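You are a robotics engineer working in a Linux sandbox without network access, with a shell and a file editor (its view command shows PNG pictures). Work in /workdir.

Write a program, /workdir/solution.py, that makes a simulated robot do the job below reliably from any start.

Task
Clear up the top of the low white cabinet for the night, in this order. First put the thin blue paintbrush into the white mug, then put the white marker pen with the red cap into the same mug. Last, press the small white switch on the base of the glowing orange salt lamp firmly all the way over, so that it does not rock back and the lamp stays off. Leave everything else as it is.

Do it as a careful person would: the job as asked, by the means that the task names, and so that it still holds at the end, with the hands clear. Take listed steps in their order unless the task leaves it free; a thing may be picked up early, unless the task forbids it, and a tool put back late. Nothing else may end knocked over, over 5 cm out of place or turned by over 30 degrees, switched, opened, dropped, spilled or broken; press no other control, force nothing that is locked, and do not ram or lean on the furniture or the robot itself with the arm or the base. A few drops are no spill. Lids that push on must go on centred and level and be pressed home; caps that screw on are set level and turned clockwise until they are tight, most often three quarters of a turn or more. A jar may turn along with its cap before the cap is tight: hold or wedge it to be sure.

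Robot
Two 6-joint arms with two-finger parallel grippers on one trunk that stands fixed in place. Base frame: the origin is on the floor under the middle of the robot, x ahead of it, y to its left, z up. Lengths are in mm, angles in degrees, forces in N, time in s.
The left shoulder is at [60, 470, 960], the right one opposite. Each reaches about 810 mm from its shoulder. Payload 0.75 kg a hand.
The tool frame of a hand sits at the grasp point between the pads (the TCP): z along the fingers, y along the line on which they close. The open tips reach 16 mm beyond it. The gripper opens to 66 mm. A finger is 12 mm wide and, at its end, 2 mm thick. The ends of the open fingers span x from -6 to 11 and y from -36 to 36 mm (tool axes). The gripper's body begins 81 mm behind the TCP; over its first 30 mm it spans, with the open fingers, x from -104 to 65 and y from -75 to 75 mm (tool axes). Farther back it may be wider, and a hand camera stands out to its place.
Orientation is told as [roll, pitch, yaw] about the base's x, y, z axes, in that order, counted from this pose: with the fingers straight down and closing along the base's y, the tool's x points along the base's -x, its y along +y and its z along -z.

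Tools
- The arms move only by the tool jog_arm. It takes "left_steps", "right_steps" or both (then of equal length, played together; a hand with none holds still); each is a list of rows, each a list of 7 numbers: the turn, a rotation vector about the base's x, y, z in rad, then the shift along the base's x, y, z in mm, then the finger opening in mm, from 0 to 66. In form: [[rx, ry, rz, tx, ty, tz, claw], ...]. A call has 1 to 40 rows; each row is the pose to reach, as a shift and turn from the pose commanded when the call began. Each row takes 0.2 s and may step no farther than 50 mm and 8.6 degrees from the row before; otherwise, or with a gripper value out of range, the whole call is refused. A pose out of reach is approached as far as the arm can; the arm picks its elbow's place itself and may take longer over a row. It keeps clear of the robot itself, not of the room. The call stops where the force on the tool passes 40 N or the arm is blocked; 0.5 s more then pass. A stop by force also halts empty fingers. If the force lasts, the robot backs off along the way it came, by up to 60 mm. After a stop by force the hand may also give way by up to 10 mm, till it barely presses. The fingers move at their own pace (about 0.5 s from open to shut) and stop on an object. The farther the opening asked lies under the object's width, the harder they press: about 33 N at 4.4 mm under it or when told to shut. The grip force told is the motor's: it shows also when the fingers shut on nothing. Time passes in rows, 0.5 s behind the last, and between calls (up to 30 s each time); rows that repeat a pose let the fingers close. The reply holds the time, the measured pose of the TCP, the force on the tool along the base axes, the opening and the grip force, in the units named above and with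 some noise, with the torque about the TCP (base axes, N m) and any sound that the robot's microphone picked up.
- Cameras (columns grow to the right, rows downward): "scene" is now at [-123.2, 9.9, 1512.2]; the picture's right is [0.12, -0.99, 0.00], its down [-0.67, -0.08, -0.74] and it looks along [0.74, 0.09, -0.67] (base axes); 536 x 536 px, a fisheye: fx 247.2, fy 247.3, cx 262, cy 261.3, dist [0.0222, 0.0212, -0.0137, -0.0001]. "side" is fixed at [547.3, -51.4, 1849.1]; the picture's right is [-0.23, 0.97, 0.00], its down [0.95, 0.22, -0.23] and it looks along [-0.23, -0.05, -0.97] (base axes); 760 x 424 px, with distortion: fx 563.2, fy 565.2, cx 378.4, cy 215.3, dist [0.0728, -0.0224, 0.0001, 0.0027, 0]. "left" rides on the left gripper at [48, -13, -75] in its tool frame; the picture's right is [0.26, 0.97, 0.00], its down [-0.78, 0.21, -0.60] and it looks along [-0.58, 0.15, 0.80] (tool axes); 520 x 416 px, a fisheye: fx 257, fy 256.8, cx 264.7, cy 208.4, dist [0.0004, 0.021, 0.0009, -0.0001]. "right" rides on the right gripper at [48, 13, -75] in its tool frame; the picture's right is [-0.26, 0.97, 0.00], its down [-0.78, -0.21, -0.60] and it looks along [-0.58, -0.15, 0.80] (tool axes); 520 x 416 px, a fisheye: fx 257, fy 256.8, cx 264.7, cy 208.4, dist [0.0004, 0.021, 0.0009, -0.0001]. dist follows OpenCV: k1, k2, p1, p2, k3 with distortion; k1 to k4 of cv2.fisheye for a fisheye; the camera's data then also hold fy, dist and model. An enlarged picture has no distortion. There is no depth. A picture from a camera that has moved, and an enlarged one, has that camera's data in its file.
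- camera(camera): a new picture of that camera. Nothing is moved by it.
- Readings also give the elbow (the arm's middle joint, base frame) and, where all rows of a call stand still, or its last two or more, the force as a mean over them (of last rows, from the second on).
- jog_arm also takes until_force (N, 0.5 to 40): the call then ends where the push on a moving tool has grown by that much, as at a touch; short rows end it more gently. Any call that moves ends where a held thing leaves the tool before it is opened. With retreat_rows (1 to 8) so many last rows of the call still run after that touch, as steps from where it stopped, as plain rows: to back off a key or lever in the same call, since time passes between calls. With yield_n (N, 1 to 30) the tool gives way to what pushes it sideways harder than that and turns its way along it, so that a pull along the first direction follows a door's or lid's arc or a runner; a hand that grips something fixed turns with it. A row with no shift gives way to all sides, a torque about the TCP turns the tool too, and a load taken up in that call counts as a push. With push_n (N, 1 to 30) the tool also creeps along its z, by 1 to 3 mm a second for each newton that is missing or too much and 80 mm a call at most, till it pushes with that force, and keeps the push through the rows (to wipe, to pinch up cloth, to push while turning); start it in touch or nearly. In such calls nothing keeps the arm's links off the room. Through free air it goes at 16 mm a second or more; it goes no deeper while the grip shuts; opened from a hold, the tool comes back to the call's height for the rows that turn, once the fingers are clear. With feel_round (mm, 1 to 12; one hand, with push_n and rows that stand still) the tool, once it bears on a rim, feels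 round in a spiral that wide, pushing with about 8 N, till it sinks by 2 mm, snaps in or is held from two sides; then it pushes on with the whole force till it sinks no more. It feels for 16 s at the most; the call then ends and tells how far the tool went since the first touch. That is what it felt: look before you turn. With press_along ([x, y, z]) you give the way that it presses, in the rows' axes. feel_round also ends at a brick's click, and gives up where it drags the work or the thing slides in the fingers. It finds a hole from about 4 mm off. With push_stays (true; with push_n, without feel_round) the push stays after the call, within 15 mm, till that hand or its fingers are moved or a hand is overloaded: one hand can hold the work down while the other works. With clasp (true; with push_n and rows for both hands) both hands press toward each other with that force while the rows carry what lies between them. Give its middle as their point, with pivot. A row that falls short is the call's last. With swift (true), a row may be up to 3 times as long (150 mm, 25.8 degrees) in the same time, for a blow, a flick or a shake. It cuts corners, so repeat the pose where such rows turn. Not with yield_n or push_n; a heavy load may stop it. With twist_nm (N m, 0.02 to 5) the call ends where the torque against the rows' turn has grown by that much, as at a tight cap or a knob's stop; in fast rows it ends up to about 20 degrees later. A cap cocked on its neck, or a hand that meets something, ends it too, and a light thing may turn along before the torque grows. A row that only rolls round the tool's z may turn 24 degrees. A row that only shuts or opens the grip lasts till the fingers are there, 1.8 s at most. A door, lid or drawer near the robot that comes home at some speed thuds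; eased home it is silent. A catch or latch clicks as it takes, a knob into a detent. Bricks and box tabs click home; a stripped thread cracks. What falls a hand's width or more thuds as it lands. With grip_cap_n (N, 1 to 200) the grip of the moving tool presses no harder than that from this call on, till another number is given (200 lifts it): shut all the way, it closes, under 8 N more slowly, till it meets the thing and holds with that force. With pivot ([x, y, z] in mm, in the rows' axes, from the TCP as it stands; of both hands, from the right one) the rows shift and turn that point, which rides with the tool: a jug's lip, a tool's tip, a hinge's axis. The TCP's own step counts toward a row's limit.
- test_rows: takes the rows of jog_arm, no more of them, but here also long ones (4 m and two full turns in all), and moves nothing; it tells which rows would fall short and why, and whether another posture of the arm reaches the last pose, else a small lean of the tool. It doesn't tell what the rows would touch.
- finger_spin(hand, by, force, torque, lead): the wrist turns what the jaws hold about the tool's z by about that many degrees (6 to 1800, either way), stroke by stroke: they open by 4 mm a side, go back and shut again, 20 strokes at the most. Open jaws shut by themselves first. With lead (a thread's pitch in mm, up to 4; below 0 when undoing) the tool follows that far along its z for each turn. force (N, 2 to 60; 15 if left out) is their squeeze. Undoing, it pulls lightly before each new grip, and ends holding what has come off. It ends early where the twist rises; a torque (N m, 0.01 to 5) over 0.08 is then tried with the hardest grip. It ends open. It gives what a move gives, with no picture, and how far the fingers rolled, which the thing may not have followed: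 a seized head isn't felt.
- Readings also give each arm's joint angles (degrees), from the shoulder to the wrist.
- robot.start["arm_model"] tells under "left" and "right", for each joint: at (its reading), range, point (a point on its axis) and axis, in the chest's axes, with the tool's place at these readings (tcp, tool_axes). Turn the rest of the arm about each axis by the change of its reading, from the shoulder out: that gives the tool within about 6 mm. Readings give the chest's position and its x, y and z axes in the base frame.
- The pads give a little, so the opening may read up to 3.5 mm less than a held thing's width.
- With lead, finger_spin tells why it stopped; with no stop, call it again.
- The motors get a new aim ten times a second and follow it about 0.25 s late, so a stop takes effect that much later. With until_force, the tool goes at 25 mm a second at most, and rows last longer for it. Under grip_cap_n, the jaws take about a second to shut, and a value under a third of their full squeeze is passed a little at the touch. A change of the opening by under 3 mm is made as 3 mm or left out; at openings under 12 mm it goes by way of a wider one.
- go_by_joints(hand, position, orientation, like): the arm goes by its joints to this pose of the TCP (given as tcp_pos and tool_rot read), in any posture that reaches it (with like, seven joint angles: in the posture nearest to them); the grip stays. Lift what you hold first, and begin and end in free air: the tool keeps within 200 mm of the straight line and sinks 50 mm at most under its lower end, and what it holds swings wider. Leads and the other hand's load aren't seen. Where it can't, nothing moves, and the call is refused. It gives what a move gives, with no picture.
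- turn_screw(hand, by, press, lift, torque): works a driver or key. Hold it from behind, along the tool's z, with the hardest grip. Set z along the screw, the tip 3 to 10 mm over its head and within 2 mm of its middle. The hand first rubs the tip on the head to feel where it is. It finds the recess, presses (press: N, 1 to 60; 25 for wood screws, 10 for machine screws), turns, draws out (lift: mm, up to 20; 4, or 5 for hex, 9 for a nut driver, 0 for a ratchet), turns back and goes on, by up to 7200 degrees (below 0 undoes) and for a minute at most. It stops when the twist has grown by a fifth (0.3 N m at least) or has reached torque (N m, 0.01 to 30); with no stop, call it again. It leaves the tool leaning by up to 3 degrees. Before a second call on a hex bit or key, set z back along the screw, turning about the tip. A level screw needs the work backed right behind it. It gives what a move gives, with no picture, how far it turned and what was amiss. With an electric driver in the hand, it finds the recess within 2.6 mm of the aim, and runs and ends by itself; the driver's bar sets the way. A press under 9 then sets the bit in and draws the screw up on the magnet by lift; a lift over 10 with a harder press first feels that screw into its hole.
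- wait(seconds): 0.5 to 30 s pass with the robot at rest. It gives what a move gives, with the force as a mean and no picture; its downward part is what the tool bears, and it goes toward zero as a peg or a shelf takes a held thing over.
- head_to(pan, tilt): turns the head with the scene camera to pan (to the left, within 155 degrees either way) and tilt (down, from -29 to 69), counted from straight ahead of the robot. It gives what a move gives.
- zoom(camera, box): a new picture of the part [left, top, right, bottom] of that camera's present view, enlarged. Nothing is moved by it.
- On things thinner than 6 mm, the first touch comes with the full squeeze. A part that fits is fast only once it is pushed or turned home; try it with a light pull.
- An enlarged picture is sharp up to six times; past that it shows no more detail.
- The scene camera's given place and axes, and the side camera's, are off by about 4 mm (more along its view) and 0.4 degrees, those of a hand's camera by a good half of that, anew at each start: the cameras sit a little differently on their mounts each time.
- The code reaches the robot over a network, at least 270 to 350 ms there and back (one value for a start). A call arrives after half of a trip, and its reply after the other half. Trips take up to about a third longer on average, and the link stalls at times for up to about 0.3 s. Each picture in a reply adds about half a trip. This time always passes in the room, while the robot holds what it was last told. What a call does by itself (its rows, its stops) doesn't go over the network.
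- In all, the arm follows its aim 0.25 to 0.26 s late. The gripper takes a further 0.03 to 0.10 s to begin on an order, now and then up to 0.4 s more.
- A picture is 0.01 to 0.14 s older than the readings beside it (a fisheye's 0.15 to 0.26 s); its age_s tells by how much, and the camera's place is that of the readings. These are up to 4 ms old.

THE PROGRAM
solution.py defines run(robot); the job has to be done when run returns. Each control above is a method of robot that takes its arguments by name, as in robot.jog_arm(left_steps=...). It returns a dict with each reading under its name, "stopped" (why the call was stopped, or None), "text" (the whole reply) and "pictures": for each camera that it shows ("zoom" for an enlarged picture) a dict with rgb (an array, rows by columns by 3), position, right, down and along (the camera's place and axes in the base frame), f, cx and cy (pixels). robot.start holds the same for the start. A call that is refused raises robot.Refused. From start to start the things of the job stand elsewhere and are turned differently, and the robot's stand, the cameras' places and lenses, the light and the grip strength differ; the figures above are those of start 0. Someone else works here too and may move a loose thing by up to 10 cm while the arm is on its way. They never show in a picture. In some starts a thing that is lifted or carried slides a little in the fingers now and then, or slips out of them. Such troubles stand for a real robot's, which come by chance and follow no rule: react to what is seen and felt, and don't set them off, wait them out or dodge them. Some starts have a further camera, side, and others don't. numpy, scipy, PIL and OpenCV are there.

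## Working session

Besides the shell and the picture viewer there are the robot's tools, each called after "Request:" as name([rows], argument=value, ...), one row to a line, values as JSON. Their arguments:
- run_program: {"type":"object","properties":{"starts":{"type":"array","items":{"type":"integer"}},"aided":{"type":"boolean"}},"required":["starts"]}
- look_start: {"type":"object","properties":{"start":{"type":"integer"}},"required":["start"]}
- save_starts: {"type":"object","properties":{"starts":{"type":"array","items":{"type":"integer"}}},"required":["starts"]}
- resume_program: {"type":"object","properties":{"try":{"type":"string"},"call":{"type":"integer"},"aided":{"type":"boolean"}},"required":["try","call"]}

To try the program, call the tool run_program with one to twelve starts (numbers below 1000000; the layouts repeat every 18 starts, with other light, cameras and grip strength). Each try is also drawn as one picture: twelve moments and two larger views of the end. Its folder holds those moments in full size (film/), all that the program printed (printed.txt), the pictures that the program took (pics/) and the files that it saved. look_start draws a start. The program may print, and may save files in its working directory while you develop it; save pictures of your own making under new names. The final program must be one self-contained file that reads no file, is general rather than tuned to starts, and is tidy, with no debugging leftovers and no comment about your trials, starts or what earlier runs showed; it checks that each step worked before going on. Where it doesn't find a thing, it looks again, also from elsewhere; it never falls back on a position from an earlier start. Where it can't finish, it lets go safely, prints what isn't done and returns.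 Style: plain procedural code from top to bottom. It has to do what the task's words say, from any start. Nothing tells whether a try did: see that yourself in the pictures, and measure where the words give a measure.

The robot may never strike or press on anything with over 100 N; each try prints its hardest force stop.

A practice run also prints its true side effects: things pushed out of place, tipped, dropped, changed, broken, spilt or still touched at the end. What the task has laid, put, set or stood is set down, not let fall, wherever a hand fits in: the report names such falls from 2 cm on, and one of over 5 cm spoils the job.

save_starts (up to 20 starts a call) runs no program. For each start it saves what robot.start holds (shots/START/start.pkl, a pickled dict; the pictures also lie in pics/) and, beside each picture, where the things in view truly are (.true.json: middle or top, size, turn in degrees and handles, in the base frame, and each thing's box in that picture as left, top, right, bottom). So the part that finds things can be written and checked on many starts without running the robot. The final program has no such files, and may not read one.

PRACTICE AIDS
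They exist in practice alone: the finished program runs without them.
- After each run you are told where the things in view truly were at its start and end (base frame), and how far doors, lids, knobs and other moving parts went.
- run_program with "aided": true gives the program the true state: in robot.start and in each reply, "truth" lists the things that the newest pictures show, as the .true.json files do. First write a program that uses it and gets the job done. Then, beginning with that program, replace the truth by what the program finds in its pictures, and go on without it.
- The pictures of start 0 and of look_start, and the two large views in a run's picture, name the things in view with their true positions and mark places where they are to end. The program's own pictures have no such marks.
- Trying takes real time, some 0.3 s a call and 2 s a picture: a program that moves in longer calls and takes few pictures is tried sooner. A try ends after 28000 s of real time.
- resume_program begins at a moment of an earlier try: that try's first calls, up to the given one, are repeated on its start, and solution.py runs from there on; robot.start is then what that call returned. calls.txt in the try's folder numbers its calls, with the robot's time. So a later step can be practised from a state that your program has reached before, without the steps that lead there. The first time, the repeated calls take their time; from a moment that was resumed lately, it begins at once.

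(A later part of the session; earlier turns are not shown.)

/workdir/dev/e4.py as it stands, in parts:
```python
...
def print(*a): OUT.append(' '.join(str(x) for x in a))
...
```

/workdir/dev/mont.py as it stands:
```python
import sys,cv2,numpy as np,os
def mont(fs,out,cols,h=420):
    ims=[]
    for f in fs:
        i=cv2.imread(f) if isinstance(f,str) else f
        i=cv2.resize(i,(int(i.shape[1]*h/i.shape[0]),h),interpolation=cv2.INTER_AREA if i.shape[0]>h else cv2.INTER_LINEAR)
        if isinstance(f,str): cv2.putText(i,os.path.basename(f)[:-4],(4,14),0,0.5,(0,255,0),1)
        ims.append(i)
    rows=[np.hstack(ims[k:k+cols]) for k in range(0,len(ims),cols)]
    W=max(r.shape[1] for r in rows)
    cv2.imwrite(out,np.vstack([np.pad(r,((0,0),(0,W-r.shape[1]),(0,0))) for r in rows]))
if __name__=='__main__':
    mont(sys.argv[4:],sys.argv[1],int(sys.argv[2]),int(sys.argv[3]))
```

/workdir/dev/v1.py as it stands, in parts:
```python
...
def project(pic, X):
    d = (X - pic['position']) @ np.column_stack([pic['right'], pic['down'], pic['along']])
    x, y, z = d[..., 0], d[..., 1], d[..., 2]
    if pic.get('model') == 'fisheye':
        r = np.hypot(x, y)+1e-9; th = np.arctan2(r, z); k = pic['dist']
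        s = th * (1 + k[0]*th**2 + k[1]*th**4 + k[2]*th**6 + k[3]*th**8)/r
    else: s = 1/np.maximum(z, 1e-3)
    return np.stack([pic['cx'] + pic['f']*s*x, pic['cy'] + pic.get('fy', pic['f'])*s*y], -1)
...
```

Request:
run_program(starts=[6,10], aided=true)

```text
start 6: the program ran to its end; ended at 106 s after 62 calls; force stops 0; side effects: none; picture: runs/008_start6/film.png
truly, at the start (base frame, mm): art brush middle [396.0, 272.0, 745.0], turned 71.0 degrees; mug middle [341.0, -430.0, 787.0], turned -159.0 degrees; marker pen middle [396.0, -188.0, 749.0], turned -145.0 degrees; lamp switch middle [420.0, -25.0, 764.0], slid to 5.0 (shut -5.0, open 5.0); salt lamp middle [489.0, -30.0, 840.0], turned 90.0 degrees; lid middle [590.0, -310.0, 950.0], turned 90.0 degrees; water bottle middle [590.0, -310.0, 846.0], turned 90.0 degrees
truly, at the end (base frame, mm): art brush middle [396.0, 272.0, 745.0], turned 71.0 degrees; mug middle [341.0, -430.0, 787.0], turned -159.0 degrees; marker pen middle [396.0, -188.0, 749.0], turned -145.0 degrees; lamp switch middle [420.0, -25.0, 764.0], slid to 5.0 (shut -5.0, open 5.0); salt lamp cord middle [593.0, 159.0, 755.0]; salt lamp plug middle [688.0, 210.0, 860.0], turned -90.0 degrees; salt lamp middle [489.0, -30.0, 840.0], turned 90.0 degrees; spray bottle trigger middle [602.0, -448.0, 965.0], turned to -0.0 degrees (shut 0.0, open 20.0); lid middle [590.0, -310.0, 950.0], turned 90.0 degrees; spray bottle middle [570.0, -430.0, 875.0], turned 150.0 degrees
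truly, parts that move: lamp switch slides from -5 (shut) to 5 (open) mm: 5 at the start, 5 to 5 on the way, 5 at the end; left cabinet door turns from 0 (shut) to 105 (open) degrees: 0 at the start, 0 to 0 on the way, 0 at the end; spray bottle trigger turns from 0 (shut) to 20 (open) degrees: -0 at the start, -0 to -0 on the way, -0 at the end

start 10: the program crashed; ended at 104 s after 62 calls; force stops 0; side effects: none; picture: runs/008_start10/film.png
truly, at the start (base frame, mm): art brush middle [372.0, 278.0, 745.0], turned 145.0 degrees; mug middle [450.0, -219.0, 787.0], turned 37.0 degrees; marker pen middle [340.0, -141.0, 749.0], turned 91.0 degrees; lamp switch middle [420.0, -25.0, 764.0], slid to 5.0 (shut -5.0, open 5.0); salt lamp middle [489.0, -30.0, 840.0], turned 90.0 degrees; lid middle [590.0, -310.0, 950.0], turned 90.0 degrees; water bottle middle [590.0, -310.0, 846.0], turned 90.0 degrees; salt lamp cord middle [593.0, 159.0, 755.0]; salt lamp plug middle [688.0, 210.0, 860.0], turned -90.0 degrees; spray bottle trigger middle [602.0, -448.0, 965.0], turned to -0.0 degrees (shut 0.0, open 20.0); spray bottle middle [570.0, -430.0, 875.0], turned 150.0 degrees
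truly, at the end (base frame, mm): art brush middle [372.0, 278.0, 745.0], turned 145.0 degrees; mug middle [450.0, -219.0, 787.0], turned 37.0 degrees; marker pen middle [340.0, -141.0, 749.0], turned 91.0 degrees; lamp switch middle [420.0, -25.0, 764.0], slid to 5.0 (shut -5.0, open 5.0); salt lamp cord middle [593.0, 159.0, 755.0]; salt lamp plug middle [688.0, 210.0, 860.0], turned -90.0 degrees; salt lamp middle [489.0, -30.0, 840.0], turned 90.0 degrees; spray bottle trigger middle [602.0, -448.0, 965.0], turned to -0.0 degrees (shut 0.0, open 20.0); lid middle [590.0, -310.0, 950.0], turned 90.0 degrees; spray bottle middle [570.0, -430.0, 875.0], turned 150.0 degrees; left cabinet door middle [299.0, 175.0, 383.0], turned to 0.0 degrees (shut 0.0, open 105.0)
truly, parts that move: lamp switch slides from -5 (shut) to 5 (open) mm: 5 at the start, 5 to 5 on the way, 5 at the end; spray bottle trigger turns from 0 (shut) to 20 (open) degrees: -0 at the start, -0 to -0 on the way, -0 at the end; left cabinet door turns from 0 (shut) to 105 (open) degrees: 0 at the start, 0 to 0 on the way, 0 at the end
Traceback (most recent call last):
  File "solution.py", line 96, in run
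    try: main(robot)
         ~~~~^^^^^^^
  File "solution.py", line 144, in main
    zoom_at(robot,'side',c['pictures']['side'],CMD[h][0],80)
    ~~~~~~~^^^^^^^^^^^^^^^^^^^^^^^^^^^^^^^^^^^^^^^^^^^^^^^^^
  File "solution.py", line 37, in zoom_at
    return robot.zoom(camera=cam, box=[int(u-h*W/H), int(v-h), int(u+h*W/H), int(v+h)])['pictures']['zoom']
           ~~~~~~~~~~^^^^^^^^^^^^^^^^^^^^^^^^^^^^^^^^^^^^^^^^^^^^^^^^^^^^^^^^^^^^^^^^^^
Refused: 429 is not a number from 0 to 424
```

```bash
cd /workdir; for s in 6 10; do grep LAG runs/008_start$s/out.txt; done; sed -n '/settled/,$p' runs/008_start6/out.txt | grep -v '^\[\]' | sed 's/ q \[[^]]*\]//; s/rot \[[^]]*\]//' | cut -c1-170;  python3 dev/mont.py v/a.png 4 380 $(ls runs/008_start6/pics/*.png | grep -v '000_\|side\|scene')
```

```text
LAG right [1, 1, 1, 1, 1, 1] [ 0.4  1.3 -0.2 -0.4  0.2  0.7]
LAG right [-1, -1, -1, -1, -1, -1] [-0.1 -1.1 -1.  -0.6 -0.2  0.3]
LAG right [1, -1, 1, -1, 1, -1] [ 0.4 -1.1  0.2 -0.8 -0.1  0.5]
LAG right [-1, 1, -1, 1, -1, 1] [-0.1  0.9 -1.  -0.2 -0.3  0.4]
LAG left [1, 1, 1, 1, 1, 1] [ 0.8  2.  -0.6 -0.8 -0.1  1.1]
LAG left [-1, -1, -1, -1, -1, -1] [ 0.7 -0.9 -0.7 -1.7 -1.   2. ]
LAG left [1, -1, 1, -1, 1, -1] [ 1.  -0.6  0.4 -1.7 -0.6  1.8]
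LAG left [-1, 1, -1, 1, -1, 1] [ 0.5  1.4 -0.9 -1.2 -1.1  1.8]
LAG left [1, 1, 1, 1, 1, 1] [ 0.5  1.5 -0.7 -2.9  0.4  3.4]
LAG left [-1, -1, -1, -1, -1, -1] [ 0.7 -1.1 -1.8 -5.2  0.2  5.5]
LAG left [1, -1, 1, -1, 1, -1] [ 0.4 -0.4  2.  -1.5  0.1  1.8]
LAG left [-1, 1, -1, 1, -1, 1] [-0.2  1.8  1.2 -0.6 -0.9  0.9]
LAG right [1, 1, 1, 1, 1, 1] [ 0.2  0.9  0.1 -0.2  0.4  0.5]
LAG right [-1, -1, -1, -1, -1, -1] [ 0.1 -1.6 -0.2 -0.7 -0.3  0.6]
LAG right [1, -1, 1, -1, 1, -1] [ 0.6 -1.1  0.4 -1.1  0.2  0.6]
LAG right [-1, 1, -1, 1, -1, 1] [ 0.1  0.6 -0.5 -0.6 -0.3  1. ]
LAG left [1, 1, 1, 1, 1, 1] [ 0.5  1.6 -0.2 -0.7  0.2  1. ]
LAG left [-1, -1, -1, -1, -1, -1] [ 0.3 -0.9 -0.6 -1.2 -1.   1. ]
LAG left [1, -1, 1, -1, 1, -1] [ 0.9 -0.8  0.5 -1.6 -0.3  1.3]
LAG left [-1, 1, -1, 1, -1, 1] [ 0.3  1.  -0.5 -1.2 -0.8  1.4]
LAG left [1, 1, 1, 1, 1, 1] [ 0.6  0.8  0.  -2.9  0.5  3.1]
LAG left [-1, -1, -1, -1, -1, -1] [ 0.1 -1.5 -1.1 -3.5 -0.2  3.4]
LAG left [1, -1, 1, -1, 1, -1] [ 0.8 -1.6  0.3 -4.   0.1  4.2]
LAG left [-1, 1, -1, 1, -1, 1] [ 0.2  0.7 -0.9 -4.2 -0.1  4.4]
 settled [ 0.2  1.6 -1.4]
go left t 62.2 p [410.9 -22.2 794.5] err [-0.4 -1.5 36.8]  F [-1.9, 4.5, -0.3] w 24.0 0.2 stopped in row 4 (left hand): the force on the tool changed by as much as was as
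touch [-0.4  2.8 17.4]
go left t 63.7 p [410.7 -21.9 796. ] err [-0.2  3.3  1.5]  F [-7.2, 19.1, 2.1] w 24.0 0.1 
go left t 64.8 p [411.8 -25.4 801. ] err [0.9 2.8 6.5]  F [-9.3, 22.7, 4.1] w 24.0 0.1 
[('lamp switch', [420.0, -25.0, 764.0], 5.0), ('salt lamp', [489.0, -30.0, 840.0], None)] []
go left t 66.3 p [411.6 -28.9 802.1] err [0.7 2.3 7.6]  F [-9.4, 24.7, 4.0] w 24.0 0.1 
go left t 67.5 p [411.2 -31.8 801.5] err [0.3 2.4 7. ]  F [-9.4, 22.7, 4.8] w 24.0 0.0 
[('lamp switch', [420.0, -25.0, 764.0], 5.0), ('salt lamp', [489.0, -30.0, 840.0], None)] []
go left t 69.0 p [412.1 -35.1 800.6] err [1.2 2.1 6.1]  F [-10.9, 26.0, 4.8] w 24.0 0.1 
go left t 70.1 p [411.2 -37.5 800.8] err [0.3 2.7 6.3]  F [-10.1, 25.9, 4.8] w 24.0 0.0 
[('lamp switch', [420.0, -25.0, 764.0], 5.0), ('salt lamp', [489.0, -30.0, 840.0], None)] []
go left t 71.7 p [411.5 -40.7 801.1] err [0.6 2.5 6.6]  F [-10.0, 25.3, 4.5] w 24.0 0.0 
go left t 72.7 p [411.9 -43.9 800.4] err [1.  2.3 5.9]  F [-9.4, 27.2, 4.3] w 24.0 0.1 
[('lamp switch', [420.0, -25.0, 764.0], 5.0), ('salt lamp', [489.0, -30.0, 840.0], None)] []
go left t 74.3 p [411.9 -47.3 801.6] err [1.  1.9 7.1]  F [-11.3, 27.6, 5.1] w 24.0 0.0 
go left t 75.3 p [411.3 -50.5 801.2] err [0.4 1.7 6.7]  F [-11.2, 28.5, 4.2] w 24.0 0.1 
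[('lamp switch', [420.0, -25.0, 764.0], 5.0), ('salt lamp', [489.0, -30.0, 840.0], None)] []
go left t 77.7 p [390.6 -29.  860.9] err [ -0.3  -1.8 -13.6]  F [11.5, -23.9, -5.2] w 24.0 0.0 
want [   9.6   17.5  109.4   33.6   63.  -117.6]
goq left t 91.8 p [409.  308.4 876.8] err [-0.3 -2.4  1.4]  F [17.6, -3.5, -5.4] w 40.0 0.1 
go left t 94.3 p [411.3 308.9 811.7] err [ 2.  -1.9 16.3]  F [4.8, -0.5, 5.4] w 40.0 0.1 
 settled [-0.8  0.9 -2.2]
go left t 100.6 p [407.5 311.  785.4] err [-0.1 -1.5 70.8]  F [1.2, -1.4, -2.3] w 40.0 0.0 stopped in row 3 (left hand): the force on the tool changed by as much as was a
touch [-1.8  0.2 30. ]
go left t 102.3 p [407.4 311.3 785.4] err [-0.1  0.3  0. ]  F [4.4, -1.8, -2.5] w 0.0 25.2 
go left t 104.0 p [405.2 311.2 895.8] err [-2.3  0.2 -9.6]  F [-1.4, -0.3, -9.4] w 0.0 24.4 
[{'name': 'art brush', 'centre': [396.0, 272.0, 745.0], 'size': [225.0, 9.0, 10.0], 'yaw': 71.0, 'tilt': 0, 'foot_top_z': [740.0, 750.0]}]
```

View /workdir/v/a.png

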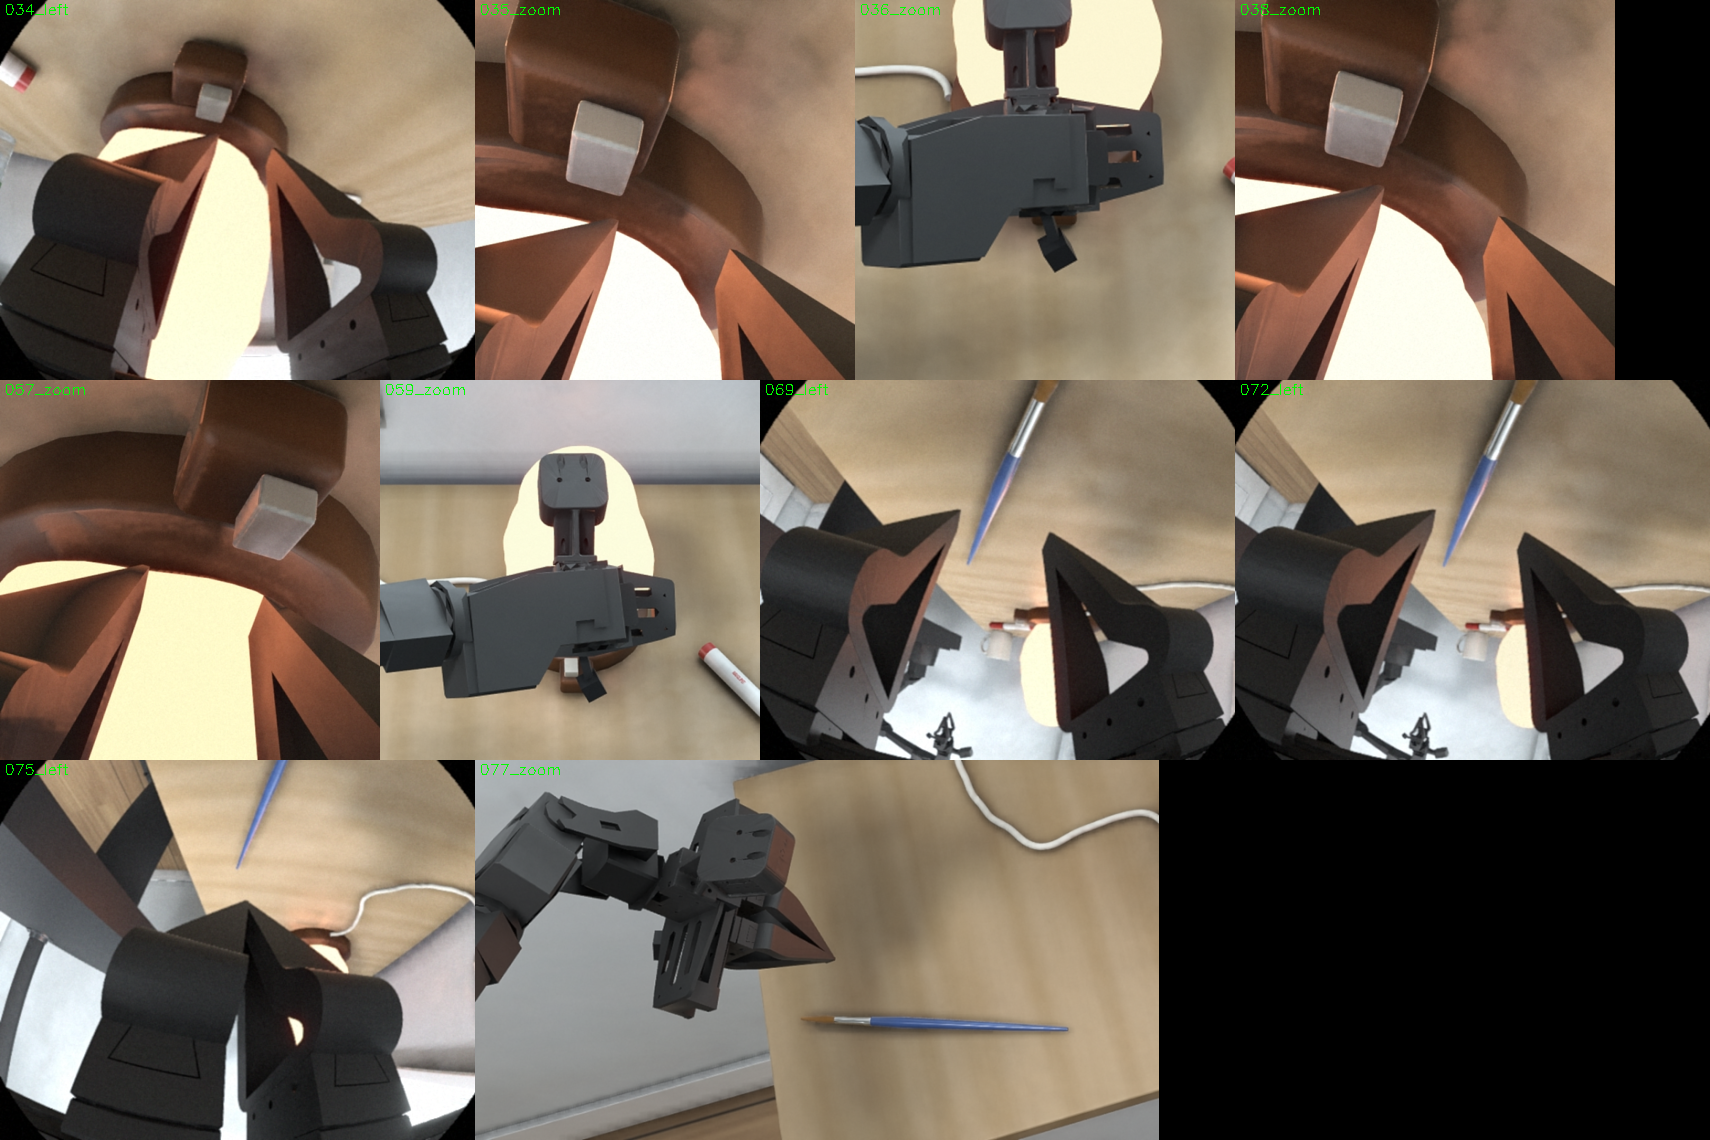

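```bash
cd /workdir
cat > dev/v2.py <<'EOF'
exec(open('dev/v1.py').read().split('ims=[]')[0])
import glob
def ch(p): 
    p=np.asarray(p,float)+4; return np.array([np.log(p[0]/p[1]),np.log(p[1]/p[2]),p.mean()/100])
np.set_printoptions(precision=2)
for s in range(0,18,2):
    T,pics=pickle.load(open(f'data/survey{s}.pkl','rb'))
    out=[]
    for p in pics[:4]:
        a=p['rgb'].astype(float)+4; rg=np.log(a[...,0]/a[...,1]); gb=np.log(a[...,1]/a[...,2])
        m=(rg+gb>0.2)&(rg<0.35)&(gb>0.1)&(a.mean(2)>50)
        out.append(ch(np.median(p['rgb'][m],0)))
    wall=ch(np.median(pics[3]['rgb'][60:100].reshape(-1,3),0))
    print(s,*out[1:],'wall',wall,'lamp',pics[0]['rgb'][tuple(project(pics[0],np.array(T['salt lamp']['centre'])+[0,0,20.]).astype(int)[::-1])])
im=cv2.imread('runs/002_start3/pics/003_zoom.png'); 
from mont import mont
T,pics=pickle.load(open(f'data/survey10.pkl','rb'))
ims=[]
for rgb in (pics[2]['rgb'],pics[1]['rgb'],cv2.imread('runs/008_start6/pics/069_left.png')[...,::-1],cv2.imread('runs/008_start6/pics/034_left.png')[...,::-1]):
    a=cv2.GaussianBlur(rgb.astype(np.float32),(0,0),0.7)+4; rg=np.log(a[...,0]/a[...,1]); gb=np.log(a[...,1]/a[...,2])
    cv=np.zeros((450,450,3),np.uint8)+255
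    for k in np.arange(-1,1.6,.25):
        cv2.line(cv,(int(150+k*200),0),(int(150+k*200),450),(0,0,0) if k==0 else (220,220,220)); cv2.line(cv,(0,int(250-k*200)),(450,int(250-k*200)),(0,0,0) if k==0 else (220,220,220))
    u=np.clip(150+rg*200,0,449).astype(int); v=np.clip(250-gb*200,0,449).astype(int); cv[v,u]=rgb[...,::-1]
    ims.append(cv)
mont(ims,'v/a.png',4,450)
EOF
python3 dev/v2.py
```

```text
0 [0.15 0.23 1.08] [0.16 0.23 1.14] [0.17 0.24 1.1 ] wall [0.01 0.01 1.43] lamp [237 145  96]
2 [0.13 0.22 1.17] [0.13 0.23 1.21] [0.13 0.23 1.24] wall [-0.03 -0.01  1.51] lamp [244 153  97]
4 [0.17 0.27 1.04] [0.19 0.26 1.12] [0.19 0.28 1.12] wall [0.03 0.05 1.39] lamp [226 139  90]
6 [0.1  0.2  1.16] [0.11 0.21 1.26] [0.12 0.21 1.16] wall [-0.04 -0.02  1.51] lamp [230 149  97]
8 [0.13 0.24 1.11] [0.15 0.23 1.15] [0.14 0.23 1.18] wall [-0.01 -0.01  1.4 ] lamp [236 146  94]
10 [0.19 0.26 1.05] [0.21 0.26 1.12] [0.21 0.27 1.09] wall [0.04 0.04 1.43] lamp [231 140  93]
12 [0.14 0.23 1.05] [0.16 0.23 1.11] [0.16 0.25 1.07] wall [0.   0.02 1.4 ] lamp [221 138  93]
14 [0.17 0.24 1.11] [0.18 0.24 1.19] [0.19 0.25 1.17] wall [0.03 0.03 1.5 ] lamp [241 146  97]
16 [0.18 0.24 1.11] [0.19 0.24 1.2 ] [0.18 0.27 1.21] wall [0.02 0.03 1.49] lamp [252 154 102]
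```

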